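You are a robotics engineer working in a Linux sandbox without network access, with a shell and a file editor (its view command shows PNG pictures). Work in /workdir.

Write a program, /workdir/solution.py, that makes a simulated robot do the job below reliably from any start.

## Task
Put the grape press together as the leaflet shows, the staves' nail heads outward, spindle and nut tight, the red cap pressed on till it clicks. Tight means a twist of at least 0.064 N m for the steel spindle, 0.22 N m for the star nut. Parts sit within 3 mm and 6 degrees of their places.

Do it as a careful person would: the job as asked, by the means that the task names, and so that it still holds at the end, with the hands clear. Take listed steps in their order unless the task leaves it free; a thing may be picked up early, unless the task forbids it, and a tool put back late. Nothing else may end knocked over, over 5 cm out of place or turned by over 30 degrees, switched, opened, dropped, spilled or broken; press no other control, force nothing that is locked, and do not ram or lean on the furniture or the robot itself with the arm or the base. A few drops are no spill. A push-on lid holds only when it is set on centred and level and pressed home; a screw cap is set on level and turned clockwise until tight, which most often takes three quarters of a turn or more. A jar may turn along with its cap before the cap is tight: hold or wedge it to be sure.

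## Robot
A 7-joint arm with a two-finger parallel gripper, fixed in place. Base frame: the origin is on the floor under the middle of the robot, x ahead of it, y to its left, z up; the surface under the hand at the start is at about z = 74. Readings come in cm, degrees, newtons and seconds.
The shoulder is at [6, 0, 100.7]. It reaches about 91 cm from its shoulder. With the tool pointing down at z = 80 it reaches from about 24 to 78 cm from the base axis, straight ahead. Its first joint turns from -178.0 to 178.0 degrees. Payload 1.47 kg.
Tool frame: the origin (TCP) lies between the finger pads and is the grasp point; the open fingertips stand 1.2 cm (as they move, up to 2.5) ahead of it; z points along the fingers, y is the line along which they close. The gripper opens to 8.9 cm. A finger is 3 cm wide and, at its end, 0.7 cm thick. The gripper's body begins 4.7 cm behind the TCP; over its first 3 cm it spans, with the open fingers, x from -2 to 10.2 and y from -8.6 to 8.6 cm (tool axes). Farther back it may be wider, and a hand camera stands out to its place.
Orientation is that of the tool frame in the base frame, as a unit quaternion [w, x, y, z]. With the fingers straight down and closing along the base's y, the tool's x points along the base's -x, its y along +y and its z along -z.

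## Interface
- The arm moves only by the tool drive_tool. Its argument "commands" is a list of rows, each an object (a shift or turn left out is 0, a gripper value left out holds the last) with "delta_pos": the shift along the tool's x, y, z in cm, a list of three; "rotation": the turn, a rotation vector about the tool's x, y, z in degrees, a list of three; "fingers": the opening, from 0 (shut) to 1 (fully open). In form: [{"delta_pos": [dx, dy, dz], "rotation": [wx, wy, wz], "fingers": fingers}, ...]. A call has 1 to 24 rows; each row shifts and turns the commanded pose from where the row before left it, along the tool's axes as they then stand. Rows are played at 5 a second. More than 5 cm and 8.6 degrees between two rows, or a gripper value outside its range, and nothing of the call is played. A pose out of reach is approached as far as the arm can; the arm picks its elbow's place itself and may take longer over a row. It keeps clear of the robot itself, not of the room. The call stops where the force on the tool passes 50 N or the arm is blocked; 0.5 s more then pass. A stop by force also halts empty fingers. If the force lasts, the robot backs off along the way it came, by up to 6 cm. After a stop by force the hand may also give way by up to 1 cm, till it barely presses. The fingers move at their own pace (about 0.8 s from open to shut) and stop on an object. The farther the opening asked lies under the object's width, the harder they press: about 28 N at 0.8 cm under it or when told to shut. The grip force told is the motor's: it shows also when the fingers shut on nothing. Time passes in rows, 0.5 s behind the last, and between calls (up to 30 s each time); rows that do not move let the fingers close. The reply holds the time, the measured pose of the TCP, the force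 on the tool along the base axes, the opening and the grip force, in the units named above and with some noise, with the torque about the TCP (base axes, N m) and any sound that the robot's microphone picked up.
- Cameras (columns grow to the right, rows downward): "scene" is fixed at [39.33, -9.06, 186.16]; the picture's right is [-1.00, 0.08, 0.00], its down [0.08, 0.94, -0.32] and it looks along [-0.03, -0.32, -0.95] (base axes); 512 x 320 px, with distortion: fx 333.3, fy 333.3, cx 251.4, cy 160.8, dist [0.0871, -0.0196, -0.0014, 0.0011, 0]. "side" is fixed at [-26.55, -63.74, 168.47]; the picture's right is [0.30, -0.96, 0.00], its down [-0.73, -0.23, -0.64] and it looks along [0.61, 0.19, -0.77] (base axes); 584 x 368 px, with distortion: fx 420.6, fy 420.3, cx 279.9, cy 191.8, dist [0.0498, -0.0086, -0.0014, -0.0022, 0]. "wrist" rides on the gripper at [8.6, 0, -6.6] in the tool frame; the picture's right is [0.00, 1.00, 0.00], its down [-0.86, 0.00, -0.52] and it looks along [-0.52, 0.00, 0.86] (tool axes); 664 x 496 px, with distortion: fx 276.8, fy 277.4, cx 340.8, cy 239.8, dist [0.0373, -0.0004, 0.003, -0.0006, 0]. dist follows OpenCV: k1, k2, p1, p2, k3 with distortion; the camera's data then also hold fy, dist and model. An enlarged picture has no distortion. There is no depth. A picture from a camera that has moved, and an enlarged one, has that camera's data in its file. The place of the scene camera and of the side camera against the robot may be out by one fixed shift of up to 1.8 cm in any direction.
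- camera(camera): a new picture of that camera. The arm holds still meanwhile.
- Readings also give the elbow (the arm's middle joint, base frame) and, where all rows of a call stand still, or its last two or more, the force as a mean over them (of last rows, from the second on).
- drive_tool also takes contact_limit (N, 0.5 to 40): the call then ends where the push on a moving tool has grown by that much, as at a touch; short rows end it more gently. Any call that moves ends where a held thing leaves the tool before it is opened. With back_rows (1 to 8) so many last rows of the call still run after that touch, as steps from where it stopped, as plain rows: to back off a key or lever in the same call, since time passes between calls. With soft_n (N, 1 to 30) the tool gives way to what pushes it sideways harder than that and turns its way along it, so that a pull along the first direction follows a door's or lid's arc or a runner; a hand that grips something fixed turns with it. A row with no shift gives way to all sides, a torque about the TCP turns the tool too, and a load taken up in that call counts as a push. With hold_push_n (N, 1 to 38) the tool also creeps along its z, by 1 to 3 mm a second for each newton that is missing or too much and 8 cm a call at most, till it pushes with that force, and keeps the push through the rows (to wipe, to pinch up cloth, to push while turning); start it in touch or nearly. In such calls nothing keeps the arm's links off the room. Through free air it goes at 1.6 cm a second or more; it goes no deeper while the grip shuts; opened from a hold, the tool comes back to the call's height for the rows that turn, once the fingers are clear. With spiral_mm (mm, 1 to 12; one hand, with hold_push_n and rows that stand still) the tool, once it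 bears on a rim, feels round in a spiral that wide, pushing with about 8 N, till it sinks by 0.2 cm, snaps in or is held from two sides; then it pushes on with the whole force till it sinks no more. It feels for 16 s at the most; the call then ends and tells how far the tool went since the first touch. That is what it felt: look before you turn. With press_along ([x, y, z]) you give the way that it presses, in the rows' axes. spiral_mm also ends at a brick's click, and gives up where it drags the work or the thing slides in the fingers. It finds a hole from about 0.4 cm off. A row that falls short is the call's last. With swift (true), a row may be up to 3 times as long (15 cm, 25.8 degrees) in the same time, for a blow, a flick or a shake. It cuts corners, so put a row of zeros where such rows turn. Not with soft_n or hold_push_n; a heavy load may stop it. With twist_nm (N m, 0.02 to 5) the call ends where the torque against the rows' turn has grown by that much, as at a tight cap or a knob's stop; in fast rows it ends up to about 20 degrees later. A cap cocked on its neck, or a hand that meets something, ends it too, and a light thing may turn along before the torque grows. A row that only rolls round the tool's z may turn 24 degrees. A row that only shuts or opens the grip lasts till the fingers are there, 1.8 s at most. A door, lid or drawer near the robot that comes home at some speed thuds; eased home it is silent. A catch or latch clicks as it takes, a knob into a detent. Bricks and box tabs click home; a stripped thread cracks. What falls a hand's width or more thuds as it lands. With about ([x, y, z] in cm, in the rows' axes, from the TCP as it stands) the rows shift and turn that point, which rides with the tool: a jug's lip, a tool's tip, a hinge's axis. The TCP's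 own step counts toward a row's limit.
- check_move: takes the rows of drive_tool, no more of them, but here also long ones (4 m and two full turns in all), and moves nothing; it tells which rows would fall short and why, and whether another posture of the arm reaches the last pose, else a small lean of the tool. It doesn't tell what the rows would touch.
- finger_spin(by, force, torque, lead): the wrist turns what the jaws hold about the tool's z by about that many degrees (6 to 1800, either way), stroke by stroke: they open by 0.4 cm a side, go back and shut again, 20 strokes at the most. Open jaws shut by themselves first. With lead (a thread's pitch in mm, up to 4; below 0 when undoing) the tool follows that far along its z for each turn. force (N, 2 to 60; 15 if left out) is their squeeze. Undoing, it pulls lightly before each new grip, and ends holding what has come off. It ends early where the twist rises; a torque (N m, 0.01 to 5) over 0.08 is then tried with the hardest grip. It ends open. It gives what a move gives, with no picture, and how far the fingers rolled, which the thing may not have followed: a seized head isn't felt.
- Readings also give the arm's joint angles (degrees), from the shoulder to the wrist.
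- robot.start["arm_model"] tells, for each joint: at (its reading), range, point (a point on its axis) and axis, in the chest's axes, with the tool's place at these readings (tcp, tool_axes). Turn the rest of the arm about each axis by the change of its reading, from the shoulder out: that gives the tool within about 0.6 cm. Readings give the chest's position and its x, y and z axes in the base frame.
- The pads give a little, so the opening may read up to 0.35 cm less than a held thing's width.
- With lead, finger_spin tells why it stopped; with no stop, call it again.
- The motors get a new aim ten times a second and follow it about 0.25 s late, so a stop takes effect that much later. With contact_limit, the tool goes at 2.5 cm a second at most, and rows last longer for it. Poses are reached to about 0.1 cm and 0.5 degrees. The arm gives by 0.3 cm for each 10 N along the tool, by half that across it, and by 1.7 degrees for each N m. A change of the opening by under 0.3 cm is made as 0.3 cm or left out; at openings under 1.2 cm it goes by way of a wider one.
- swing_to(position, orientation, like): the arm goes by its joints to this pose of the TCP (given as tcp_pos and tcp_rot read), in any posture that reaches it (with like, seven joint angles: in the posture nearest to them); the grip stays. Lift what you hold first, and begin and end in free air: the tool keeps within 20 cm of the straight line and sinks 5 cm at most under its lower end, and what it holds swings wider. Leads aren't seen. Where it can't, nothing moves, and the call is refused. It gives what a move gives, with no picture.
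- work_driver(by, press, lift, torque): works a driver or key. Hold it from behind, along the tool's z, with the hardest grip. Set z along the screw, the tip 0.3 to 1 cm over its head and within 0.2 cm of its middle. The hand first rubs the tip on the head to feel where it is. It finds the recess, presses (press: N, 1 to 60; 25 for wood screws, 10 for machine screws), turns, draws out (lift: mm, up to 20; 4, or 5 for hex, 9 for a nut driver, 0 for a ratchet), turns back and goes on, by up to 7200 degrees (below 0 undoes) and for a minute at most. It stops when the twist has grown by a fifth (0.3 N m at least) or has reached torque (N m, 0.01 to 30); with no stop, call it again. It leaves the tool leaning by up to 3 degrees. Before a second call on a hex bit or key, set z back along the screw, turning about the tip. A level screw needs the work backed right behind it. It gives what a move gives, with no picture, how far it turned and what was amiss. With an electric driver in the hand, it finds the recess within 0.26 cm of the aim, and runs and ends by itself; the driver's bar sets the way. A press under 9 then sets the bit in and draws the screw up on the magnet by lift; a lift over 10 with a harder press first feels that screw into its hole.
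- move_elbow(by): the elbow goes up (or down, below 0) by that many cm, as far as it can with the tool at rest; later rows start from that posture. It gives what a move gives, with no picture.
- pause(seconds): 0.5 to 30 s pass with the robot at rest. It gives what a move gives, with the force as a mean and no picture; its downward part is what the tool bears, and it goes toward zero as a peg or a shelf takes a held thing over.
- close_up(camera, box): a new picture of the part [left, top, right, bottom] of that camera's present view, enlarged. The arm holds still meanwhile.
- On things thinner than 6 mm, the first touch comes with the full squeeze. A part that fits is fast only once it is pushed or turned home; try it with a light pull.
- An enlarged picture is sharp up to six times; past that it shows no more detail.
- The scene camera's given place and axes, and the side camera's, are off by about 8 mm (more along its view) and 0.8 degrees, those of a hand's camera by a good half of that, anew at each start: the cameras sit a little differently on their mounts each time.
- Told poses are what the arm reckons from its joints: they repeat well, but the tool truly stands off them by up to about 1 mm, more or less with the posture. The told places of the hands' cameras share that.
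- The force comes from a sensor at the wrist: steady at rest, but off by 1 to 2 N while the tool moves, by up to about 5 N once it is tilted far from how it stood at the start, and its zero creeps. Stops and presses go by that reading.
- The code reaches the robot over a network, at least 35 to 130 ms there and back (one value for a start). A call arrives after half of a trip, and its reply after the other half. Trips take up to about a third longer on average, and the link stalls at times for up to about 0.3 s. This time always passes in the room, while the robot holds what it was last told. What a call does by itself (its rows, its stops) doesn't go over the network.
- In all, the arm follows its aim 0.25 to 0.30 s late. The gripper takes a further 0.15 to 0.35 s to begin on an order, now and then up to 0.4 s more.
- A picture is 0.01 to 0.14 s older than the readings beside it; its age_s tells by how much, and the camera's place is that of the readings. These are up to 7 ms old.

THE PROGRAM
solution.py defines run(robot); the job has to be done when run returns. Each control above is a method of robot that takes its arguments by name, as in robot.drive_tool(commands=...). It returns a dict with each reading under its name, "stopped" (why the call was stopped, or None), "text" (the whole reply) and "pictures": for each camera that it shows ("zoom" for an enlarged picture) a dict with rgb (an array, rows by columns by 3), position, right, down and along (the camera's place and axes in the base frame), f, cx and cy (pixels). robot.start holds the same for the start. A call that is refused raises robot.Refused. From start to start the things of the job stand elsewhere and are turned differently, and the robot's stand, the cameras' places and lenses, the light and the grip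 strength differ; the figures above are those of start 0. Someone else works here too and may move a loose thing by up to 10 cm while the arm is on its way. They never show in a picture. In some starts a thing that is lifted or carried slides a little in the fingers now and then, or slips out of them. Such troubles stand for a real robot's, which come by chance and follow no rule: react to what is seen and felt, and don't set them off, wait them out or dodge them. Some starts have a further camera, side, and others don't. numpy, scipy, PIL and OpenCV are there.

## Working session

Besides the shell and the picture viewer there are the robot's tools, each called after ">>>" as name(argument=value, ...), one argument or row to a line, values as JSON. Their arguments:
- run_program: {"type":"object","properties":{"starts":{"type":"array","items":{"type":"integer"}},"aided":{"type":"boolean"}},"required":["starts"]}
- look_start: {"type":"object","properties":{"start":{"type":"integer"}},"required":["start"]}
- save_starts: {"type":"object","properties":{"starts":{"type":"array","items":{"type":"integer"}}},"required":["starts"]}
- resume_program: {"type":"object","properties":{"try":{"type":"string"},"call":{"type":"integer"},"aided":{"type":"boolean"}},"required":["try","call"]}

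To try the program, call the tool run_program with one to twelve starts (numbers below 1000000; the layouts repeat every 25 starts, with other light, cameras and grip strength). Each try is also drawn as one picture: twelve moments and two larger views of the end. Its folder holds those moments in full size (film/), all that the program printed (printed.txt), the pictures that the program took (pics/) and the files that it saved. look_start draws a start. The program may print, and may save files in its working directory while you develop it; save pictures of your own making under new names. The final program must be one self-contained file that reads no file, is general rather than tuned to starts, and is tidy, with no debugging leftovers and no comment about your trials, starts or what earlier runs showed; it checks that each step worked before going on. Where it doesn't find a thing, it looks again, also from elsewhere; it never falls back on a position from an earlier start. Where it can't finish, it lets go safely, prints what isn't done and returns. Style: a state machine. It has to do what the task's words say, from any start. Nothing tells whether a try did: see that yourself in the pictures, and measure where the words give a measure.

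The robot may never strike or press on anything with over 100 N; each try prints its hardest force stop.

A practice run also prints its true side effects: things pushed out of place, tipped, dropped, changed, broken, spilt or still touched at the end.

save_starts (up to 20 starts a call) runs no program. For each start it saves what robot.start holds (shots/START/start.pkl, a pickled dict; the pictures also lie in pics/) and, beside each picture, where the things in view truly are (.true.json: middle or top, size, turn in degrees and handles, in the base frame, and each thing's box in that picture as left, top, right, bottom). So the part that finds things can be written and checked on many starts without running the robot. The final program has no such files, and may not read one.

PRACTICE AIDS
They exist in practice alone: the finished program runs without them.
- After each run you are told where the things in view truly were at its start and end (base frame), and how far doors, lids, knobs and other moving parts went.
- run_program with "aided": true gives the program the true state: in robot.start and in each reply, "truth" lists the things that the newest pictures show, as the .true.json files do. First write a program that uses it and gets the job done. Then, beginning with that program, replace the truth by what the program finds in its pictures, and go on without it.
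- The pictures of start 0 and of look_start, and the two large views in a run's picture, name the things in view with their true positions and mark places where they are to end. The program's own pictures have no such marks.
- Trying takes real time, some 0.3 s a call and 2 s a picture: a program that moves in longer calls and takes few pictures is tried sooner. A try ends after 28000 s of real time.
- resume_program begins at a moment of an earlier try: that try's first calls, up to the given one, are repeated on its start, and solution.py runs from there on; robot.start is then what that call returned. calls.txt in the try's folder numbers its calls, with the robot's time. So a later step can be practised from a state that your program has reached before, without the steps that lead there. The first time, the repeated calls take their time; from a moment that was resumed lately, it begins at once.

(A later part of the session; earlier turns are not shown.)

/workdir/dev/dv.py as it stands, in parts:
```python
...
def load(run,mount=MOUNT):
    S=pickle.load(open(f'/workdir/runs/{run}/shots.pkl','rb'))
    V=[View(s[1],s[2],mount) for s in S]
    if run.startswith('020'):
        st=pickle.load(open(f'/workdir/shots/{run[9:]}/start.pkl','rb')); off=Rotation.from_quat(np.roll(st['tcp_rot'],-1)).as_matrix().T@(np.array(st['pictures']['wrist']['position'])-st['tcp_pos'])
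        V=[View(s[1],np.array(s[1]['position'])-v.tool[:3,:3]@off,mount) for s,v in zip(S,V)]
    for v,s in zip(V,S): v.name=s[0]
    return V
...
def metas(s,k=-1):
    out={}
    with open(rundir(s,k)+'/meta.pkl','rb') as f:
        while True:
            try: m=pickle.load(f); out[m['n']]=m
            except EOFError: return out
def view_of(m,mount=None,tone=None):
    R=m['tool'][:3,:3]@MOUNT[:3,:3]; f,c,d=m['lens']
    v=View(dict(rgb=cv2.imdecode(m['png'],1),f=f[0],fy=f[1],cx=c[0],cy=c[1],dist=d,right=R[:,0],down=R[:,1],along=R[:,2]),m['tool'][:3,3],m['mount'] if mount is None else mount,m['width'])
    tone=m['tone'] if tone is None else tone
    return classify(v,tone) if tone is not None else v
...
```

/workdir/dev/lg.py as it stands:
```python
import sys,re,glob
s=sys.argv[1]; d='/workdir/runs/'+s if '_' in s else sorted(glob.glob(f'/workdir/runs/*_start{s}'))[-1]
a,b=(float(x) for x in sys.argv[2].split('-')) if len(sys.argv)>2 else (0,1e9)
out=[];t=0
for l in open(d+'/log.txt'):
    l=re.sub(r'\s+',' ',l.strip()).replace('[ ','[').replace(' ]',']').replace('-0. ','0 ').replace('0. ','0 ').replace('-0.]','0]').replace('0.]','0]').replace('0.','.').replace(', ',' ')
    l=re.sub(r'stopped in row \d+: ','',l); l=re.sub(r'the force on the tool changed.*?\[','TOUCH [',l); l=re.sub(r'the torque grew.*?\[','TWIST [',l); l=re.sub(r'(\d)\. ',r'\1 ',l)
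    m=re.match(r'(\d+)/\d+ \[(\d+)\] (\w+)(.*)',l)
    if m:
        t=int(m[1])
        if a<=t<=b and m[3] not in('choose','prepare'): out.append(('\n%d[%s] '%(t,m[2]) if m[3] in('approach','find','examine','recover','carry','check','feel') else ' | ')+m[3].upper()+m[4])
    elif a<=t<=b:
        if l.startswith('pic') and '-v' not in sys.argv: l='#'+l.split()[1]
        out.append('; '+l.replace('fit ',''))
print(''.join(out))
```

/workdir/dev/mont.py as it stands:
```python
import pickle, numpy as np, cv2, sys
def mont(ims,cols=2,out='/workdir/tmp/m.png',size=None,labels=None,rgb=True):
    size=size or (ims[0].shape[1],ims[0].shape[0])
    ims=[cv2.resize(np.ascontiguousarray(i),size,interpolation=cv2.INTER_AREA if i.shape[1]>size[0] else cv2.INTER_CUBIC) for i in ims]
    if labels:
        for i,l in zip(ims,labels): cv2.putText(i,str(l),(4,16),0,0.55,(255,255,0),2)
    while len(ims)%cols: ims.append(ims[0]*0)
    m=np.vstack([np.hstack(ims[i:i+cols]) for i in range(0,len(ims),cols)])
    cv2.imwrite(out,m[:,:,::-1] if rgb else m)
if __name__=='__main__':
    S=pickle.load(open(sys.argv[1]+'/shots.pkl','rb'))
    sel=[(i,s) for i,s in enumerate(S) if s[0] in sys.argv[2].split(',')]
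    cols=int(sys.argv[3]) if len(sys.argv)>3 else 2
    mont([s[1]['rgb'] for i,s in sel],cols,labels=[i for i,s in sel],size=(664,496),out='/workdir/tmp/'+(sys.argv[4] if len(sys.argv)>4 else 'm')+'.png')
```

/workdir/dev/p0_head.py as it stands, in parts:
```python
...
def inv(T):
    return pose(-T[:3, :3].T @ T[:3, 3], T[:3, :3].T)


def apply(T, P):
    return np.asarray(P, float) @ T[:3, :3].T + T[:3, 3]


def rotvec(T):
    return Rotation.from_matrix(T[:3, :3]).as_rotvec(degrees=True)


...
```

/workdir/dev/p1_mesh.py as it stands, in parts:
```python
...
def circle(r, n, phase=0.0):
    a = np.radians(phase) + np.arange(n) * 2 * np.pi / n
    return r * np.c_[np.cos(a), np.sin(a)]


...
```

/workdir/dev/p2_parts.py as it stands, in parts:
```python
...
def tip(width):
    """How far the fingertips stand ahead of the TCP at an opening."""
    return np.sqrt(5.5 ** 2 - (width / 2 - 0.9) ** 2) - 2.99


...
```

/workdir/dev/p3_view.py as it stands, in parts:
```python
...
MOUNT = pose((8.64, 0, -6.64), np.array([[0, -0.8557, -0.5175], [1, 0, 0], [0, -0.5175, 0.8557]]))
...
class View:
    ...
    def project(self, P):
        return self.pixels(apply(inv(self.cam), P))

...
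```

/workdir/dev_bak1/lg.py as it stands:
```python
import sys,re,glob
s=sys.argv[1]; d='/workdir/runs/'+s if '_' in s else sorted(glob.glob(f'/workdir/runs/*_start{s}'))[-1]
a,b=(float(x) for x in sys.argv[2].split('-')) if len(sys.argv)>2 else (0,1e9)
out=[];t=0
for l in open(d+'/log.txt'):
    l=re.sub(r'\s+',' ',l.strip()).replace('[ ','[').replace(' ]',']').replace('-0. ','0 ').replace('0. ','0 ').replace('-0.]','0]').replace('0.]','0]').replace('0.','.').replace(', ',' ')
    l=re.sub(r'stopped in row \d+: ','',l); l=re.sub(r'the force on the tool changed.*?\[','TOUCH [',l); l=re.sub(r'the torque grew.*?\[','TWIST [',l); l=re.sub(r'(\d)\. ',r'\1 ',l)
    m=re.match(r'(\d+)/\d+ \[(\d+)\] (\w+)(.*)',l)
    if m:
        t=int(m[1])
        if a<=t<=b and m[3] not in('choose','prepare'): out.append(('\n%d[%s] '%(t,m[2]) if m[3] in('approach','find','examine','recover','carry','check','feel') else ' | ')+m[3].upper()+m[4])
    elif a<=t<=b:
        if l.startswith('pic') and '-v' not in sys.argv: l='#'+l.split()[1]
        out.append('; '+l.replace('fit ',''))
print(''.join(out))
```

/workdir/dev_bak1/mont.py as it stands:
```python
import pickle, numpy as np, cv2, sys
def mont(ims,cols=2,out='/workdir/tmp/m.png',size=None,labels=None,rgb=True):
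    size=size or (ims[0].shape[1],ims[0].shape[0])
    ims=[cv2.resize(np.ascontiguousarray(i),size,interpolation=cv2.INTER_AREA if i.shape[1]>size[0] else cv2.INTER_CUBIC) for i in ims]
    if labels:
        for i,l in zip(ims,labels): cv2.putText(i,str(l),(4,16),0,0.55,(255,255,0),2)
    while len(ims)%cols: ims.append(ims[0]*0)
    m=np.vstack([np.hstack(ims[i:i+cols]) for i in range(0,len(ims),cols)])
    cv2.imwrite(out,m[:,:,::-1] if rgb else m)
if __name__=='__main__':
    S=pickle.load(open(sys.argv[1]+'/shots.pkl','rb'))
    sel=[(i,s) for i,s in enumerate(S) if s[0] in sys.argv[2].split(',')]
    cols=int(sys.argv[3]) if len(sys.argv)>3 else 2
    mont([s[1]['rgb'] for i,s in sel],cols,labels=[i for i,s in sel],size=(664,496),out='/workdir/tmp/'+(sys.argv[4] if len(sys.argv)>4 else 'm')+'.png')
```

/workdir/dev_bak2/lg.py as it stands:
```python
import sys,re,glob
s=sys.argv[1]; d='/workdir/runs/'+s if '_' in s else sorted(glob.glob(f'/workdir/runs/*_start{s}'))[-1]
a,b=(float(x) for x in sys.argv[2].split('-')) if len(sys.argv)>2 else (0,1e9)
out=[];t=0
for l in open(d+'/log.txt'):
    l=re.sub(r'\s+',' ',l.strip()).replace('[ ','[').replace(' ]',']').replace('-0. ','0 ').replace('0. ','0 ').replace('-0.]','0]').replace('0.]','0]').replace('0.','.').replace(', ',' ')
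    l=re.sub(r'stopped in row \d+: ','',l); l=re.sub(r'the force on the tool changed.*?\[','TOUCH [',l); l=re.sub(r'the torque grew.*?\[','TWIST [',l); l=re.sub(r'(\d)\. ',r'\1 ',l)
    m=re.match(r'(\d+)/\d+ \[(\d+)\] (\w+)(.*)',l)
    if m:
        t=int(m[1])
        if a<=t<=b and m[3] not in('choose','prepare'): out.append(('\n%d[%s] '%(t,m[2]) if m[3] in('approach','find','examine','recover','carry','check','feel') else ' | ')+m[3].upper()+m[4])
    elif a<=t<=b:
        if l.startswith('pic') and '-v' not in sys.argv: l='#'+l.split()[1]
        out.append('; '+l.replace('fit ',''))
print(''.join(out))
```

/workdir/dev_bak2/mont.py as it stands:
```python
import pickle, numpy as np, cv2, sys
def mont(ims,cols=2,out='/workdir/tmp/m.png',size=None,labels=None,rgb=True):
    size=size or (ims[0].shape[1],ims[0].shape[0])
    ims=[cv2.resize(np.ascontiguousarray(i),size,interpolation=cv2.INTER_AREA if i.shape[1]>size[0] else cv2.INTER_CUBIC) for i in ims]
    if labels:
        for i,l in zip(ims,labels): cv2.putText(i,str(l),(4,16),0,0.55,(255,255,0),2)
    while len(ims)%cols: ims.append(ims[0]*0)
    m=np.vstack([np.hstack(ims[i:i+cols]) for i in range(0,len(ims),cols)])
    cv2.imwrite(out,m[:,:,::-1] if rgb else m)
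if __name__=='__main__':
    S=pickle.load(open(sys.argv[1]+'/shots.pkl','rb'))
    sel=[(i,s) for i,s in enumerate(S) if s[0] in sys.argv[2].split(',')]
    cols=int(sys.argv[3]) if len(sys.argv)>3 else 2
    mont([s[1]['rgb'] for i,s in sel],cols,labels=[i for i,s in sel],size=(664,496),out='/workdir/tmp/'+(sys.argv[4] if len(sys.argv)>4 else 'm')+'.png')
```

View /workdir/runs/026_start51/film.png

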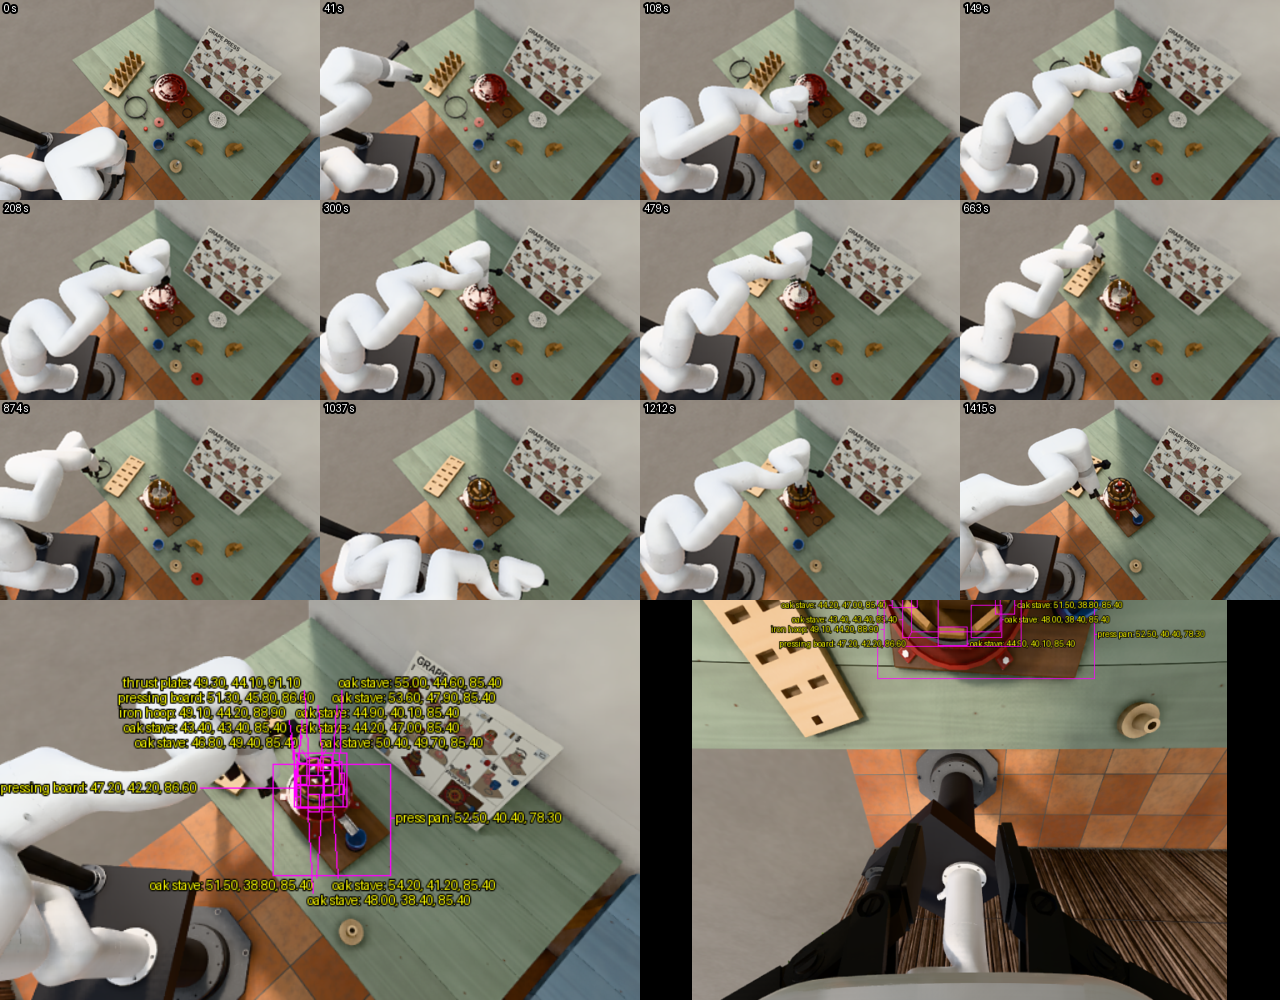

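```bash
cd /workdir/dev && for r in ../runs/02[36]_*; do python lg.py $(basename $r) | grep -E "GRASP; stop" | sed -E 's/^([0-9]+\[[0-9]+\]) APPROACH ([a-z ]+) w([0-9.]+).*take (\[[^]]*\]).*GRASP; stop TOUCH (.*)/\1 \2 \3 \4 \5/' | cut -c1-150 | sed "s/^/$(basename $r) /"; done; awk '/review/{p=1} p' ../runs/026_start51/log.txt | grep -v "pan+\|stave" ; sed -n 1,202p p2_parts.py
```

```text
023_start0 409[5] stave .8 [-23 63 85 4 9 -68.] [63.92 -24.79 86.13] F [.4 .0 .9] M [-.03 .05 -.01] w 2.4; TROUBLE the fingers met something on their way to the 
023_start0 419[5] stave .8 [-23 63 85 4 9 -68.] [63.77 -24.86 86.16] F [.5 .0 .6] M [-.01 .05 .01] w 2.4; TROUBLE the fingers met something on their way to the s
023_start0 426[5] stave .8 [-23 63 85 4 9 -69.] [63.85 -24.77 86.16] F [.3 -.1 1.1] M [-.05 .06 .0] w 2.4; TROUBLE the fingers met something on their way to the 
023_start0 435[5] stave .8 [-23 63 85 4 9 -68.] [63.87 -24.78 86.19] F [.3 .3 .7] M [-.03 .05 .01] w 2.4; TROUBLE the fingers met something on their way to the s
023_start0 443[5] stave .8 [-23 63 85 4 9 -69.] [63.86 -24.75 86.17] F [-.1 .3 1.1] M [-.05 .04 .0] w 2.4; TROUBLE the fingers met something on their way to the 
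023_start0 451[5] stave .8 [-23 63 85 4 9 -69.] [63.86 -24.74 86.19] F [.5 .3 .3] M [-.04 .07 .01] w 2.4; TROUBLE the fingers met something on their way to the s
023_start10 288[0] spindle 1.2 [58 62 94 0 0 9.] [38.29 52.57 94.82] F [-3.7 -4.5 4.9] M [-.12 .11 -.04] w 1.12; TROUBLE the spindle is caught
023_start10 417[0] spindle 1.2 [58 62 95 0 0 10] [38.49 52.8 96.72] F [-2.1 -2.7 -2.6] M [-.03 .15 -.04] w 1.12; TROUBLE the spindle is caught
023_start10 452[0] spindle 1.2 [58 62 95 0 0 10] [38.54 52.89 95.97] F [-2.6 -2.1 2.0] M [-.15 .13 -.01] w 1.12; TROUBLE the spindle is caught
026_start51 302[1] drain grid 2.2 [25 82 79 36 3 -5.] [8.95 34.43 78.93] F [.1 .1 .4] M [.01 -.01 .01] w 3.76; TROUBLE the fingers met something on their way to t
026_start51 324[1] drain grid 2.2 [25 82 79 36 -3 5.] [8.82 34.66 78.92] F [.5 .0 .9] M [.0 .04 .0] w 3.8; TROUBLE the fingers met something on their way to the d
026_start51 814[12] hoop 1.0 [86 56 77 0 0 -3.] [9.96 55.47 76.86] F [.9 -.4 1.2] M [.02 .07 .0] w 2.6; TROUBLE the fingers met something on their way to the hoop
026_start51 853[12] hoop 1.0 [86 56 77 0 0 -4.] [9.96 55.49 76.83] F [.5 -.6 1.2] M [.01 .06 .01] w 2.6
1398/1805 [20] review 
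      pic 121 err [0. 0. 0.] q [ 54  31 -18  64   9  87  77]
      pic 122 err [0. 0. 0.] q [44 26 -5 70  2 84 -1]
      pic 123 err [0. 0. 0.] q [ 37  30   4  65  -2  85 -80]
      colour 0.52
      fit hoop r0.50 s0.81 [ 0.01 -0.04  0.01] [ 0.9 -1.2  0.7]
      colour 0.55
      colour 0.56
      colour 0.59
      fit cap r0.50 s0.92 [ 0.15 -0.03  0.05] [ 0.2  0.8 -0. ]
      fit cup r0.50 s0.88 [ 0.02 -0.1   0.36] [1.6 0.  0. ]
      fit spout r0.50 s0.94 [ 0.   -0.01  0.19] [-0.2  0.3  0. ]
1409/1817 [20] park 
1415/1821 [20] report 
# ---------------------------------------------------------------- the things of the job

def tip(width):
    """How far the fingertips stand ahead of the TCP at an opening."""
    return np.sqrt(5.5 ** 2 - (width / 2 - 0.9) ** 2) - 2.99


def hand_boxes(width):
    """The hand and wrist as boxes (x0, x1, y0, y1, z0, z1) in the tool frame."""
    w, t = width / 2, tip(width)
    finger = [(1.5, 0.7, t - 0.8, t), (1.5, 1.45, t - 7, t - 0.75), (1.2, 2.4, -7, t - 4.4),
              (1.0, 3.5, -7.5, t - 5.2), (0.9, min(5.3, 8.7 - w), -10, t - 5.85)]
    return np.array([(-x, x, *sorted((s * w, s * (w + u))), z0, z1) for x, u, z0, z1 in finger for s in (-1, 1)] + [
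        (-2.1, 3.3, -5.2, 5.2, -16, -4.6), (-2.8, 3.3, -5.2, 5.2, -16, -7), (-5.5, -2, -1.7, 1.7, -11.7, -7.8),
        (7.3, 10.9, -1.4, 1.4, -9.5, -5.8), (3, 9, -1.8, 1.8, -16, -9.7), (-5, 5, -5, 5, -36, -14)])


def hand_mesh(width):
    """What the wrist camera sees of the hand, a little larger than it is."""
    return Mesh([], [box(*b[:4] + (-0.1, 0.1, -0.03, 0.03), max(b[4], -8), b[5] + 0.1) for b in hand_boxes(width)[:11]])


def pinch(point, closing, width, depths, tilts=range(-180, 180, 10), cost=0.0, asides=(0, -0.9, 0.9)):
    """Grips that close along a level axis of a thing, as (tool pose in its frame, width, cost).

    The point lies on the pads, one of the depths behind the fingertips and one of the asides from
    their middle. At tilt 0 the fingers point down the thing's z; the first depth is the best.
    """
    grips = []
    for side in (0, 180):
        for tilt in tilts:
            for k, depth in enumerate(depths):
                for aside in asides:
                    G = (flat(*point, closing - 90 + side) @ turn(y=tilt) @ DOWN
                         @ shift(aside, 0, depth - tip(width)))
                    grips.append((G, width, cost + abs(tilt) / 40 + 0.5 * k + abs(aside)))
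    return grips


def nip(point, width, cost, tilts=range(20, 61, 10)):
    """Slanting grips along x with a corner of the pads, for a thin thing that lies flat."""
    return pinch(point, 0, width, [0.25], [sign * tilt for tilt in tilts for sign in (-1, 1)], cost, (-1.22, 1.22))


def loosened(grips):
    """The grips turned askew: good enough to move a thing to a better place, though it may turn in the fingers."""
    return [(G @ shift(z=tip(width) - 0.5) @ skew @ shift(z=0.5 - tip(wide)), wide, cost + abs(a) / 20)
            for G, width, cost in grips[::3] for a in (-28, -15, 15, 28)
            for skew, span in ((turn(z=a), 3.0), (turn(x=a), 1.6))
            for wide in [(width + span * np.sin(np.radians(abs(a)))) / np.cos(np.radians(a))] if wide < 8]


class Kind:
    """A sort of thing: its coloured solids, the turns that leave it the same and the grips that hold it.

    It can lie in so many `ways`. `nails` are the places of dark nail heads on the face that looks along -y.
    """

    def __init__(self, name, skins, grips=(), fold=1, flips=None, blank=(), ways=1, nails=()):
        self.name, self.grips, self.colour, self.nails = name, list(grips), skins[-1][0], nails
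        self.skins = [(colour, Mesh(solids)) for colour, solids in skins]
        self.mesh = Mesh([solid for _, solids in skins for solid in solids], blank)
        self.dots, self.centre = self.mesh.dots(), self.mesh.centre()
        self.bounds = np.c_[self.mesh.V.min(0), self.mesh.V.max(0)].reshape(1, 6)
        self.radius = np.linalg.norm(self.mesh.V - self.centre, axis=1).max()
        self.round = fold == 0
        self.same = [turn(z=a) for a in np.arange(0, 360, 360 / (fold or 18))]
        if flips is not None:
            self.same += [S @ shift(z=flips) @ turn(x=180) for S in self.same]
        self.rests = [self.resting(np.array([0, 0, -1.0]))] if ways == 1 else self.find_rests()[:ways]

    def resting(self, down):
        """The pose on the level z = 0, its middle over the origin, with that direction down."""
        axis = np.cross(down, (0, 0, -1))
        angle = np.degrees(np.arccos(np.clip(-down[2], -1, 1)))
        T = turn(*(unit(axis) * angle)) if np.linalg.norm(axis) > 1e-6 else turn(x=angle)
        return shift(*-apply(T, self.centre)[:2], -apply(T, self.mesh.V)[:, 2].min()) @ T

    def find_rests(self):
        """The different ways in which it can lie on a level, upright first and then the lowest."""
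        planes = ConvexHull(self.mesh.V).equations
        normals, heights = planes[:, :3], -(planes[:, :3] @ self.centre + planes[:, 3])
        feet = self.centre + normals * heights[:, None]
        steady = (feet @ normals.T + planes[:, 3]).max(1) < 1e-5
        downs = []
        for n in normals[steady][np.argsort(normals[steady, 2])]:
            if all(max(n @ S[:3, :3] @ d for S in self.same) < 0.97 for d in downs):
                downs.append(n)
        rests = [self.resting(n) for n in downs]
        return rests[:1] + sorted(rests[1:], key=lambda T: apply(T, self.centre)[2])

    def settled(self, T, level):
        """The resting pose on a level that is most like a pose."""
        rest = max((R @ S for R in self.rests for S in self.same), key=lambda R: R[2, :3] @ T[2, :3])
        return flat(*apply(T, self.centre)[:2], level, yaw_of(T @ inv(rest))) @ rest

    def offset(self, T, goal):
        """How far a pose is from a goal, in cm and degrees, and the like goal that is nearest."""
        if self.round:
            likes = [goal @ S @ turn(z=yaw_of(inv(goal @ S) @ T)) for S in self.same[::18]]
        else:
            likes = [goal @ S for S in self.same]
        angles = [np.linalg.norm(rotvec(inv(G) @ T)) for G in likes]
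        G = likes[int(np.argmin(angles))]
        return np.linalg.norm(apply(T, self.centre) - apply(G, self.centre)), min(angles), G


def around(solid, count, phase=0.0):
    return [moved(solid, turn(z=phase + 360 * k / count)) for k in range(count)]


def tube(outer, inner, z0, z1, n=36, phase=0.0):
    return lathe([(outer, z0), (outer, z1), (inner, z1), (inner, z0)], n, phase, hollow=True)


def stave_solid(foot=0.0):
    sections = [(foot, 1.39, -0.55), (7.2, 1.39, -0.55), (7.22, 1.39, -0.25), (8.5, 1.39, -0.25), (8.8, 1.21, 0.0)]
    return loft([level(rect(-x, x, y, 0.55), z) for z, x, y in sections])


def pan_kind():
    def ten_sided(profile):
        return lathe([(a / np.cos(np.pi / 10), z) for a, z in profile], 10, hollow=True)

    def wedge(inset, z):
        return level([(5.4, inset - 0.244), (6.565, inset - 0.623), (6.565, 0.623 - inset), (5.4, 0.244 - inset)], z)

    lug, hole = rect(8.5, 11.75, -1.3, 1.3), rect(9.85, 11.15, -0.65, 0.65)
    red = [tube(9.19, 8.665, 6.3, 8.18, 24, 7.5), tube(8.6, 0.53, 6.4, 7.0, 24, 7.5),
           ten_sided([(5.19, 6.9), (5.19, 8.44), (5.04, 8.6), (4.77, 8.6), (4.77, 6.9)]),
           ten_sided([(6.74, 6.9), (6.74, 8.6), (6.52, 8.6), (6.37, 8.44), (6.37, 6.9)]),
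           loft([level(lug, 4.1), level(lug, 6.05), level(hole, 6.05), level(hole, 4.1)], capped=False),
           *around(loft([wedge(0, 6.9), wedge(0, 8.44), wedge(0.15, 8.6)]), 10)]
    base = [box(-9.93, 19.74, -9.76, 9.76, 0, 1.0), moved(tube(2.75, 2.41, 0.95, 1.68, 32), shift(15.97)),
            *around(moved(lathe([(0.5, 1.5), (0.5, 2.1)], 12), shift(10.97)), 4, 45)]
    legs = around(loft([level(rect(9, 10.4, -0.9, 0.9), 1.2), level(rect(6.5, 8.5, -0.9, 0.9), 6.4)]), 4, 45)
    grips = [grip for a in (-90, -54, 54, 90)
             for grip in pinch((*circle(5.755, 1, a)[0], 8.1), a, 1.97, [0.4], (0,), abs(a) / 100, (0,))]
    return Kind("pan", [("wood", base), ("red", red)], grips, blank=legs)


def rack_kind(slots):
    """The rack, with staves in the given slots."""
    return Kind("rack", [("wood", [box(-5.5, 5.5, -17, 12, 0, 2.05)] + [moved(stave_solid(1.2), S) for S in slots])])


def board_kind():
    arc = np.radians(np.linspace(1.7, 178.3, 19))
    outline = np.vstack([5.07 * np.c_[np.cos(arc), np.sin(arc)], [(-1.25, 0.15), (-1.25, 1.26), (1.25, 1.26), (1.25, 0.15)]])
    solids = [prism(outline, 0, 1.13), box(-1.98, 1.98, 1.6, 3.0, 1.11, 7.98)]
    grips = pinch((0, 2.3, 7.2), 0, 3.96, [0.8]) + pinch((0, 2.3, 7.2), 90, 1.4, [0.8], cost=0.6)
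    return Kind("pressing board", [("oak", solids)], grips + pinch((0, 2.3, 5.5), 0, 3.96, [0.6], cost=2), ways=3)


def spout_kind():
    peg = loft([level(rect(-r, r, -r, r), z) for r, z in ((0.42, -1.75), (0.6, -1.55), (0.6, 0.05))])
    solids = [box(-1, 4.6, -1.25, 1.25, 0, 0.29), peg, *around(box(-2.8, 2.8, 1.01, 1.25, 0.28, 1.46), 2)]
    solids[2:] = [moved(wall, shift(1.8)) for wall in solids[2:]]
    grips = (pinch((3.1, 0, 0.75), 90, 2.5, [0.7, 0.35], cost=0.2) + pinch((1.9, 0, 0.75), 90, 2.5, [0.7, 0.35])
             + pinch((1.8, 0, 0.5), 0, 5.6, [0.6, 0.25, -0.1], cost=1.5) + pinch((0.3, 0, 0.75), 90, 2.5, [0.6], cost=1.0)
             + [(shift(2.9, side * 0.9, 0.73) @ turn(x=-side * 90) @ G, width, cost)
                for side in (-1, 1) for G, width, cost in pinch((0, 0, 0), 90, 1.46, [0.5], range(-40, 41, 10), 2.5)])
    spout = Kind("spout", [("grey", solids)], grips, ways=6)
    spout.rests.insert(1, spout.resting(np.array([0, 0, -1.0])))  # set down on its peg, it tips into the first rest
    return spout


SLOTS = [flat(x, y, 0.8) for y in (-10, -5, 0, 5, 10) for x in (-2.5, 2.5)]
PAN = pan_kind()
RACK = rack_kind([])
STAND = Kind("stand", [("wood", [lathe([(3.0, 0), (3.0, 1.63)]), lathe([(1.2, 1.6), (1.2, 4.53)], 24)])], fold=0)
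LEAFLET = Kind("leaflet", [("paper", [
    loft([level(rect(x, x + 8, 15.5 * u - 0.5, 22 - 5 * u), 27.5 * u) for u in np.linspace(0, 1, 5)]) for x in range(-24, 24, 8)])])
SPINDLE = Kind("spindle", [("grey", [lathe([(0.42, 0), (0.5, 0.1), (0.5, 1.0), (0.6, 1.02), (0.6, 10.05)], 20),
                                     lathe([(0.59, 10.0), (0.59, 15.05), (0.48, 15.2)], 20)])],
               pinch((0, 0, 12.2), 0, 1.2, [1.5], (0,)) + pinch((0, 0, 13.6), 0, 1.2, [1.0], cost=1.0)
               + [grip for z in (9.5, 7.0, 12.0, 4.5, 2.5) for cost in [2.5 + abs(z - 9) / 4]
                  for grip in pinch((0, 0, z), 0, 1.2, [0.4, 0.25], (-100, -90, -80, 80, 90, 100), cost)
                  + nip((0, 0, z), 1.2, cost + 0.5, (*range(20, 71, 10), *range(110, 161, 10)))], fold=0, ways=2)
GRID = Kind("drain grid", [("white", [lathe([(4.7, 0), (4.7, 1.6)], 48), tube(1.1, 0.65, 1.55, 3.4, 24)])],
            pinch((0, 0, 2.8), 0, 2.2, [0.55, 0.3], range(-180, 180, 6)), fold=0, ways=3)
STAVE = Kind("stave", [("oak", [stave_solid()])],
             pinch((0, 0.15, 8.0), 90, 0.8, [0.45]) + pinch((0, 0.05, 7.7), 0, 2.78, [0.7, 0.35], cost=2.0)
             + nip((0, 0, 6.6), 2.78, 2.5) + nip((0, 0.15, 7.7), 2.78, 2.6) + nip((0, -0.05, 7.5), 2.78, 2.6)
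             + [grip for z in (6.0, 4.0, 1.1) for grip in pinch((0, 0, z), 0, 2.78, [0.5], cost=4.2 - z / 4)]
             + [grip for z in (6.0, 1.0) for grip in pinch((0, 0, z), 90, 1.1, [0.7], cost=4.2 - z / 4)],
             ways=5, nails=[(0, -0.56, 2.85), (0, -0.56, 5.88)])
HOOP = Kind("hoop", [("black", [tube(6.7, 6.4, 0, 1.38, 48), *around(box(6.5, 9.36, -0.49, 0.49, 0.1, 1.28), 2)])],
            pinch((8.4, 0, 0.7), 90, 1.0, [0.45, 0.2], range(-40, 41, 10)), fold=2, flips=1.38)
BOARD = board_kind()
PLATE = Kind("thrust plate", [("red", [lathe([(2.79, 0), (2.79, 1.0), (0.78, 1.0), (0.66, 0.88), (0.66, 0)], 40, hollow=True)])],
             pinch((0, 0, 0.6), 0, 5.55, [0.42, 0.15], range(-50, 51, 10)), fold=0, flips=1.0)
NUT = Kind("star nut", [("black", [tube(1.39, 0.64, 0, 2.0, 32), *around(box(1, 2.63, -0.49, 0.49, 0.65, 1.87), 4)])],
           pinch((0, 0, 1.25), 0, 5.4, [0.7, 0.35]), fold=4, ways=4)
CAP = Kind("cap", [("red", [lathe([(1.09, 0), (1.09, 1.39), (0.7, 1.8)], 32)])],
           pinch((0, 0, 0.85), 0, 2.18, [0.55, 0.25]), fold=0, ways=3)
CUP = Kind("cup", [("blue", [lathe([(2.3, 0), (2.69, 2.43), (2.8, 4.42), (2.47, 4.42), (2.0, 0.3)], hollow=True),
                             lathe([(2.1, 0.02), (2.1, 0.3)], 12)])],
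           pinch((0, 0, 3.4), 0, 5.55, [0.9, 0.4]), fold=0, ways=3)
SPOUT = spout_kind()
```

```bash
cd /workdir/dev && cat dv.py | head -60; cat > t33.py <<'E'
from dv import *
import glob,os
for r in sorted(glob.glob('/workdir/runs/02[36]_*')):
    r=os.path.basename(r); M=metas(r); m=M[max(M)]
    D=inv(MOUNT)@m['mount']
    print(r,(m['mount']-MOUNT)[:3,3].round(2),rotvec(D).round(2))
E
python t33.py; grep -n -A32 "^def calibrate" p4_search.py
```

```text
import sys,pickle,os
D='/workdir/dev/'
for _f in sorted(os.listdir(D)):
    if _f[0]=='p' and _f[1].isdigit() and _f.endswith('.py'): exec(compile(open(D+_f).read(),D+_f,'exec'))
from mont import mont
np.set_printoptions(precision=3,suppress=True,linewidth=200)
def load(run,mount=MOUNT):
    S=pickle.load(open(f'/workdir/runs/{run}/shots.pkl','rb'))
    V=[View(s[1],s[2],mount) for s in S]
    if run.startswith('020'):
        st=pickle.load(open(f'/workdir/shots/{run[9:]}/start.pkl','rb')); off=Rotation.from_quat(np.roll(st['tcp_rot'],-1)).as_matrix().T@(np.array(st['pictures']['wrist']['position'])-st['tcp_pos'])
        V=[View(s[1],np.array(s[1]['position'])-v.tool[:3,:3]@off,mount) for s,v in zip(S,V)]
    for v,s in zip(V,S): v.name=s[0]
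    return V
def overlay(v,items,k=1,crop=None,covers=()):
    im=cv2.resize(v.rgb,None,fx=k,fy=k,interpolation=cv2.INTER_CUBIC)
    for mesh,T in items:
        t=Trace(v,mesh,inv(v.cam)@T,covers,most=1500)
        for u,a in zip(t.uv,t.along):
            p=(u+0.5)*k-0.5
            cv2.line(im,tuple(np.int32((p-a*k*0.7)*16)),tuple(np.int32((p+a*k*0.7)*16)),(0,255,255),1,cv2.LINE_AA,4)
    return im
def fit_shape(build,par,free,groups,mount_sigma=0,reaches=(.4,.3,.2,.12,.08,.05,.04,.04),verbose=True,psig=(1,1,0,0,0,5)):
    """groups: list of dict(views, T, name); build(name,par)->Mesh"""
    from scipy.optimize import least_squares
    ng=len(groups); x=np.zeros(len(free)+6*ng+6)
    sig=np.r_[[0.3]*len(free),np.concatenate([g.get('sig',psig) for g in groups]),np.ones(6)*mount_sigma]
    fr=np.nonzero(sig)[0]
    def state(x):
        p=dict(par); p.update({k:par[k]+x[i] for i,k in enumerate(free)})
        out=[];cache={}
        for gi,g in enumerate(groups):
            if g['name'] not in cache: cache[g['name']]=build(g['name'],p)
            m=cache[g['name']]; T=g['T']@nudge(x[len(free)+6*gi:])
            for v in g['views']: out.append((v,m,inv(v.cam@nudge(x[-6:]))@T))
        return p,out
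    for reach in reaches:
        tr=[Trace(*e,most=800).search(reach) for e in state(x)[1]]
        def err(x):
            o=[]
            for t,(v,m,T) in zip(tr,state(x)[1]):
                t.P=m.V[t.E[:,0]]*(1-t.t)+m.V[t.E[:,1]]*t.t; o.append(t.errors(T))
            return np.concatenate(o)
        e=err(x); J=np.stack([(err(x+1e-3*(np.arange(len(x))==i))-e)/1e-3 for i in fr],1)
        wt=np.concatenate([t.weight for t in tr]); wd=np.concatenate([np.full(len(t.weight),max(.8,t.reach/3)) for t in tr]); st=np.zeros(len(fr))
        for _ in range(6):
            w=.15*wt/(1+((e+J@st)/wd)**2)**2/wd**2
            H=J.T@(J*w[:,None])+np.diag(sig[fr]**-2.); st=-np.linalg.solve(H,J.T@(w*e)+x[fr]/sig[fr]**2)
        x[fr]+=st
    sp=np.zeros(len(x)); sp[fr]=np.sqrt(np.diag(np.linalg.inv(H)))
    e=err(x); p=state(x)[0]
    if verbose:
        print('inl',np.mean((abs(e)<1.2)&(wt>0)),'med',np.median(abs(e[wt>0])))
        print({k:(round(float(p[k]),3),round(float(sp[i]),3)) for i,k in enumerate(free)})
    Ts=[g['T']@nudge(x[len(free)+6*gi:]) for gi,g in enumerate(groups)]
    if verbose:
        for T in Ts: print(T[:3,3],round(yaw_of(T),2),round(tilt_of(T),2))
        if mount_sigma: print('mount',x[-6:],sp[-6:])
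    return p,Ts,x[-6:]
def ortho(v,T,x0,x1,y0,y1,res=40,grid=1):
023_start0 [-0.08 -0.44 -0.21] [-0.15 -0.48  0.43]
023_start1 [0.04 0.46 0.77] [-0.75 -0.11 -0.13]
023_start10 [0.02 0.3  0.75] [ 0.   -0.14  0.42]
023_start11 [ 0.01 -0.19 -0.2 ] [ 0.23  0.03 -0.19]
023_start2 [ 0.14 -0.03 -0.49] [-0.24 -0.37  0.24]
023_start3 [-0.09 -0.01  0.11] [-0.69  0.13  0.12]
023_start5 [-0.57  0.65  0.27] [-0.17 -0.3  -0.12]
023_start6 [ 0.24 -0.42 -0.28] [-0.11  0.47  0.31]
023_start7 [ 0.34  0.52 -0.92] [-0.3  -0.13 -0.79]
023_start8 [-0.29  0.12  1.27] [-0.2  -0.03  0.27]
023_start9 [-0.06  0.47  0.64] [-0.08 -0.36  0.37]
026_start50 [ 0.25 -0.02  0.15] [-0.13  0.18 -0.2 ]
026_start51 [ 0.44  0.27 -0.03] [-0.53  0.49  0.23]
026_start52 [-0.14 -0.15 -0.02] [-0.03  0.27  0.27]
026_start55 [0.33 0.63 0.08] [-0.16 -0.29  0.39]
026_start56 [-0.24 -0.32  0.45] [-0.07  0.6   0.02]
026_start60 [-0.76 -0.3   0.27] [-0.57 -0.22 -0.41]
278:def calibrate(views, pan):
279-    """The wrist camera's pose on the hand, and the pan's pose, from pictures of the pan."""
280-    sightings = []
281-    for view in views:
282-        start = Search(PAN, [view]).match([pan], 2.5)[0][1]
283-        ray = unit(apply(start, (0, 0, 7)) - view.cam[:3, 3])
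284-        T, share = max((fit_pose(PAN.mesh, shift(*ray * d) @ start, [view], (1, 1, 1, 0.7, 0.7, 2), WIDE)
285-                        for d in (-1.4, -0.7, 0, 0.7, 1.4)), key=lambda f: f[1])
286-        if share > 0.62:
287-            sightings.append((view.tool, apply(inv(view.cam) @ T, MARKS)))
288-
289-    if len(sightings) < 4:
290-        return None
291-
292-    def errors(x):
293-        marks = apply(pan @ flat(x[6], x[7], 0, x[8]), MARKS)
294-        gaps = [apply(tool @ MOUNT @ nudge(x), seen) - marks for tool, seen in sightings]
295-        return np.r_[np.ravel(gaps) / 0.08, x[:6] / 0.5]
296-
297-    x = least_squares(errors, np.zeros(9), loss="soft_l1").x
298-    return MOUNT @ nudge(x), pan @ flat(x[6], x[7], 0, x[8])
299-
300-
```

```bash
cd /workdir/dev && sed -n 60,100p dv.py; sed -n 1,75p p3_view.py
```

```text
def ortho(v,T,x0,x1,y0,y1,res=40,grid=1):
    xs=np.arange(x0,x1,1/res); ys=np.arange(y1,y0,-1/res)
    P=np.dstack([*np.meshgrid(xs,ys),np.zeros((len(ys),len(xs)))])
    im=v.sample(v.rgb,v.project(apply(T,P))).copy()
    if grid:
        for x in np.arange(np.ceil(x0),x1,grid):
            for y in np.arange(np.ceil(y0),y1,grid):
                cv2.circle(im,(int((x-x0)*res),int((y1-y)*res)),2 if (x==0 or y==0) else 1,(0,255,255) if x%5 or y%5 else (255,255,0),-1)
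    return im
def tri(obs):
    A=np.zeros((3,3));b=np.zeros(3)
    for v,uv in obs:
        d=unit(v.on_level([uv],0)[0]-v.cam[:3,3]); Pm=np.eye(3)-np.outer(d,d); A+=Pm;b+=Pm@v.cam[:3,3]
    p=np.linalg.solve(A,b); return p,[np.round(v.project(p)-uv,1) for v,uv in obs]
import json
def truth(s):
    th=json.load(open(f'/workdir/shots/{s}/pics/000_scene.true.json'))['things']; o={}
    for t in th: o.setdefault(t['name'],[]).append(flat(*t['centre'][:2],74,t['yaw']))
    return o
import glob
KINDS={k.name:k for k in (PAN,RACK,STAND,SPINDLE,GRID,STAVE,HOOP,BOARD,PLATE,NUT,CAP,CUP,SPOUT)}
def rundir(s,k=-1):
    return '/workdir/runs/'+s if isinstance(s,str) else sorted(glob.glob(f'/workdir/runs/*_start{s}'))[k]
def metas(s,k=-1):
    out={}
    with open(rundir(s,k)+'/meta.pkl','rb') as f:
        while True:
            try: m=pickle.load(f); out[m['n']]=m
            except EOFError: return out
def view_of(m,mount=None,tone=None):
    R=m['tool'][:3,:3]@MOUNT[:3,:3]; f,c,d=m['lens']
    v=View(dict(rgb=cv2.imdecode(m['png'],1),f=f[0],fy=f[1],cx=c[0],cy=c[1],dist=d,right=R[:,0],down=R[:,1],along=R[:,2]),m['tool'][:3,3],m['mount'] if mount is None else mount,m['width'])
    tone=m['tone'] if tone is None else tone
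    return classify(v,tone) if tone is not None else v
class FakeBot:
    Refused=ValueError
    def __init__(s,d): s.start=pickle.load(open(d+'/start.pkl','rb'))
def job_of(s,m=None,k=-1):
    d=rundir(s,k); job=Job(FakeBot(d)); m=m or pickle.load(open(d+'/end.pkl','rb')); w=job.world; ths=[w.pan,w.leaflet,w.rack,w.stand,*w.parts]
    for t,(l,b) in zip(ths,m['things']): t.local,t.base=l,None if b is None else ths[b]
    w.outline=m['outline']; job.arm.mount=m['mount']; job.eyes.tone=m['tone']; job.arm.load=m['load'] and (KINDS[m['load'][0]],m['load'][1])
# ---------------------------------------------------------------- pictures and edge fitting

MOUNT = pose((8.64, 0, -6.64), np.array([[0, -0.8557, -0.5175], [1, 0, 0], [0, -0.5175, 0.8557]]))


def fill(points, mesh, eye, shape):
    """A mask of the mesh's triangles that face the eye, its corners being at the given pixels (NaN: out of sight)."""
    mask = np.zeros(shape, np.uint8)
    facing = (((eye - mesh.V[mesh.F[:, 0]]) * mesh.N).sum(1) > 0) & ~np.isnan(points[mesh.F, 0]).any(1)
    for corners in np.round(np.clip(points[mesh.F[facing]], -4000, 4000) * 16).astype(np.int32):
        cv2.fillConvexPoly(mask, corners, 1, shift=4)
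    return mask


class View:
    """A wrist picture with its lens, the tool's pose and the camera's pose."""

    def __init__(self, pic, tcp, mount=MOUNT, opening=8.9):
        self.rgb = pic["rgb"]
        self.soft = cv2.GaussianBlur(np.sqrt(self.rgb.astype(np.float32) + 8) * 16, (0, 0), 0.9)
        self.h, self.w = self.rgb.shape[:2]
        self.f = np.array([pic["f"], pic.get("fy", pic["f"])], float)
        self.c = np.array([pic["cx"], pic["cy"]], float)
        self.dist = np.array(pic.get("dist", np.zeros(5)), float)
        axes = np.array([pic["right"], pic["down"], pic["along"]], float).T
        self.tool = pose(tcp, Rotation.from_matrix(axes @ MOUNT[:3, :3].T).as_matrix())
        self.cam, self.hand, self.colours = self.tool @ mount, hand_mesh(opening), None

    def pixels(self, Q):
        """Pixel places of points given in the camera's axes."""
        xy = Q[..., :2] / np.maximum(Q[..., 2:], 1e-3)
        k1, k2, p1, p2, _ = self.dist
        x, y = np.clip(xy[..., 0], -3, 3), np.clip(xy[..., 1], -3, 3)
        r2 = x * x + y * y
        g = 1 + k1 * r2 + k2 * np.minimum(r2, 2) ** 2
        xd = x * g + 2 * p1 * x * y + p2 * (r2 + 2 * x * x)
        yd = y * g + 2 * p2 * x * y + p1 * (r2 + 2 * y * y)
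        return np.stack([xd, yd], -1) * self.f + self.c

    def project(self, P):
        return self.pixels(apply(inv(self.cam), P))

    def inside(self, uv, margin=2):
        return ((uv >= margin) & (uv <= np.array([self.w, self.h]) - 1 - margin)).all(-1)

    def on_level(self, uv, z):
        """Where the rays through pixels meet the level z."""
        K = np.array([[self.f[0], 0, self.c[0]], [0, self.f[1], self.c[1]], [0, 0, 1]])
        xy = cv2.undistortPoints(np.array(uv, float).reshape(-1, 1, 2), K, self.dist)[:, 0]
        d = np.c_[xy, np.ones(len(xy))] @ self.cam[:3, :3].T
        return self.cam[:3, 3] + d * ((z - self.cam[2, 3]) / np.minimum(d[:, 2:], -1e-3))

    def silhouette(self, mesh, T):
        Q = apply(inv(self.cam) @ T, mesh.V)
        points = np.where(Q[:, 2:] > 0.5, self.pixels(Q), np.nan)
        return fill(points, mesh, apply(inv(T), self.cam[:3, 3]), (self.h, self.w))

    def sample(self, image, uv):
        uv = uv.astype(np.float32)
        return cv2.remap(image, uv[..., 0], uv[..., 1], cv2.INTER_LINEAR, borderMode=cv2.BORDER_REPLICATE)


class Trace:
    """Points along the visible edges of a mesh in one view, and where the picture shows those edges."""

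    def __init__(self, view, mesh, T, covers=(), most=500):
        """T is the mesh's pose in the camera's axes; covers are (mesh, pose) pairs in the same axes."""
        self.view, self.mesh, self.T = view, mesh, T
        eye = inv(T)[:3, 3]
        E, outline = mesh.edges(eye)
        ends = apply(T, mesh.V[E])
        px = view.pixels(ends)
        length = np.linalg.norm(px[:, 1] - px[:, 0], axis=1) * (ends[..., 2].min(1) > 1)
        count = np.ceil(length / max(5.0, length.sum() / (2 * most)) - 0.25).astype(int)
        k = np.repeat(np.arange(len(E)), count)
```

```bash
cd /workdir/dev && sed -n 75,152p p3_view.py; python - <<'E'
import pickle,glob,numpy as np
np.set_printoptions(precision=3,suppress=True,linewidth=200)
for r in sorted(glob.glob('/workdir/runs/026_*')):
    s=pickle.load(open(r+'/start.pkl','rb'))
    print(r[-7:],s['chest position'],np.array(s['chest axes'])[2],s['tcp_pos'],s['gripper_width'],np.array(s['arm_model']['point'])[0])
print(s.keys())
E
```

```text
        k = np.repeat(np.arange(len(E)), count)
        t = ((np.arange(len(k)) - np.repeat(np.cumsum(count) - count, count) + 0.5) / count[k])[:, None]
        P = mesh.V[E[k, 0]] * (1 - t) + mesh.V[E[k, 1]] * t
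        Q = apply(T, P)
        ok = view.inside(view.pixels(Q), 4)
        ok[ok] = ~mesh.hides(eye, P[ok])
        for other, U in covers:
            ok[ok] = ~other.hides(inv(U)[:3, 3], apply(inv(U), Q[ok]))
        k = k[ok]
        self.E, self.t, self.P, self.outline = E[k], t[ok], P[ok], outline[k]
        self.uv = view.pixels(Q[ok])
        self.along = unit(px[k, 1] - px[k, 0])
        self.across = self.along[:, ::-1] * (1, -1)
        self.scale = view.f[0] / np.median(Q[ok, 2]) if ok.any() else 1.0

    def search(self, reach):
        """Finds a clear edge within `reach` cm across each point. A long reach trusts the outline most."""
        coarse = reach > 0.3
        self.reach = max(2.5, reach * self.scale)
        n = int(np.ceil(self.reach)) + 2
        self.found, self.weight = self.uv.copy(), np.zeros(len(self.uv))
        if not len(self.uv):
            return self
        steps = np.arange(-n, n + 1)
        line = self.uv[:, None] + steps[None, :, None] * self.across[:, None]
        tone = sum(self.view.sample(self.view.soft, line + s * self.along[:, None]) for s in (-1.5, 0, 1.5)) / 3
        g = np.linalg.norm(tone[:, 2:] - tone[:, :-2], axis=2) / 2
        left, mid, right = g[:, :-2], g[:, 1:-1], g[:, 2:]
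        offset = steps[2:-2] + 0.5 * (right - left) / np.maximum(2 * mid - left - right, 1e-6)
        peak = (mid > left) & (mid >= right) & (mid > 1.6)
        strength = np.minimum(mid, 25) if coarse else np.sqrt(np.minimum(mid, 14))
        merit = peak * strength * np.exp((-1 if coarse else -2) * np.clip(offset / self.reach, -3, 3) ** 2)
        rows, best = np.arange(len(merit)), merit.argmax(1)
        hit = merit[rows, best] > 0
        self.found = self.uv + np.where(hit, offset[rows, best], 0)[:, None] * self.across
        self.weight = hit * np.minimum(mid[rows, best] / 8, 1)
        if coarse:
            view = self.view
            mask = fill(view.pixels(apply(self.T, self.mesh.V)), self.mesh, inv(self.T)[:3, 3], (view.h, view.w))
            inner = view.sample(mask, self.uv[:, None] + self.across[:, None] * np.array([[-3], [3]])).min(1) > 0
            self.weight[inner] *= 0.1
        return self

    def errors(self, T):
        return ((self.view.pixels(apply(T, self.P)) - self.found) * self.across).sum(1)


def fit_edges(sigma, scene, reaches, most=500):
    """Fits parameters, zero at first and spread by sigma, so that meshes match the pictures' edges.

    scene(x) lists (view, mesh, pose in the camera's axes, covers). Returns x, the share of
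    matching edge points for each entry, and the spread of x.
    """
    sigma = np.asarray(sigma, float)
    x, free = np.zeros(len(sigma)), np.nonzero(sigma)[0]
    for reach in reaches:
        traces = [Trace(*entry, most=most).search(reach) for entry in scene(x)]
        weight = np.concatenate([t.weight for t in traces])
        width = np.concatenate([np.full(len(t.weight), max(0.6, t.reach / (2 if reach > 0.3 else 3))) for t in traces])

        def errors(y):
            return np.concatenate([t.errors(entry[2]) for t, entry in zip(traces, scene(y))])

        e = errors(x)
        J = np.stack([(errors(x + 1e-3 * (np.arange(len(x)) == i)) - e) / 1e-3 for i in free], 1)
        step = np.zeros(len(free))
        for _ in range(5):
            w = 0.15 * weight / (1 + ((e + J @ step) / width) ** 2) ** 2 / width ** 2
            H = J.T @ (J * w[:, None]) + np.diag(sigma[free] ** -2.0)
            step = -np.linalg.solve(H, J.T @ (w * e) + x[free] / sigma[free] ** 2)
        x[free] += step
    spread = np.zeros(len(x))
    spread[free] = np.sqrt(np.diag(np.linalg.inv(H)))
    shares = [float(((np.abs(t.errors(entry[2])) < max(1.2, 0.04 * t.scale)) & (t.weight > 0)).sum() / max(len(t.P), 25))
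              for t, entry in zip(traces, scene(x))]
    return x, shares, spread


start50 [-0.01, -0.0, 100.7] [0. 0. 1.] [28.38, -38.81, 110.47] 8.87 [6. 0. 0.]
start51 [0.0, 0.0, 100.69] [0. 0. 1.] [38.64, 6.04, 106.43] 8.88 [6. 0. 0.]
start52 [-0.0, 0.01, 100.72] [0. 0. 1.] [45.74, -7.04, 100.09] 8.88 [6. 0. 0.]
start55 [-0.0, 0.01, 100.7] [0. 0. 1.] [17.15, 34.97, 107.29] 8.88 [6. 0. 0.]
start56 [-0.01, 0.01, 100.72] [0. 0. 1.] [39.09, 36.34, 108.41] 8.88 [6. 0. 0.]
start60 [-0.0, -0.0, 100.71] [0. 0. 1.] [6.54, 46.14, 105.66] 8.89 [6. 0. 0.]
dict_keys(['stopped', 'text', 't', 'tcp_pos', 'tcp_rot', 'ft_force', 'moment', 'gripper_width', 'grip_force', 'joint angles', 'elbow', 'chest position', 'chest axes', 'arm_model', 'pictures'])
```

```bash
cd /workdir/dev && cat > t34.py <<'E'
from dv import *
ims=[]
for r in ['026_start50','026_start51','026_start52','026_start55','026_start60','023_start1']:
    M=metas(r); m=next(m for m in M.values() if m['state']=='check' and abs(m['width']-4)<0.1 and len(m['done'])==17)
    v=view_of(m); w=m['width']/2; t=tip(m['width'])
    im=cv2.resize(v.rgb,None,fx=3,fy=3,interpolation=cv2.INTER_CUBIC)
    im=np.uint8(255*(im/255.)**0.6)
    for s in(-1,1):
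        for x in(-1.5,1.5):
            for u in(0,0.7):
                p=(v.project(apply(v.tool,(x,s*(w+u),t)))+.5)*3-.5; cv2.circle(im,tuple(np.int32(p)),2,(0,255,255),-1)
    c=np.int32(v.project(apply(v.tool,(0,0,t)))*3)
    ims.append(cv2.putText(im[c[1]-130:c[1]+150,c[0]-290:c[0]+290].copy(),r,(5,20),0,.7,(255,255,0),2))
cv2.imwrite('/workdir/tmp/m.png',np.vstack([np.hstack(ims[i:i+2]) for i in (0,2,4)])[...,::-1])
E
python t34.py
```

```text
(no output)
```

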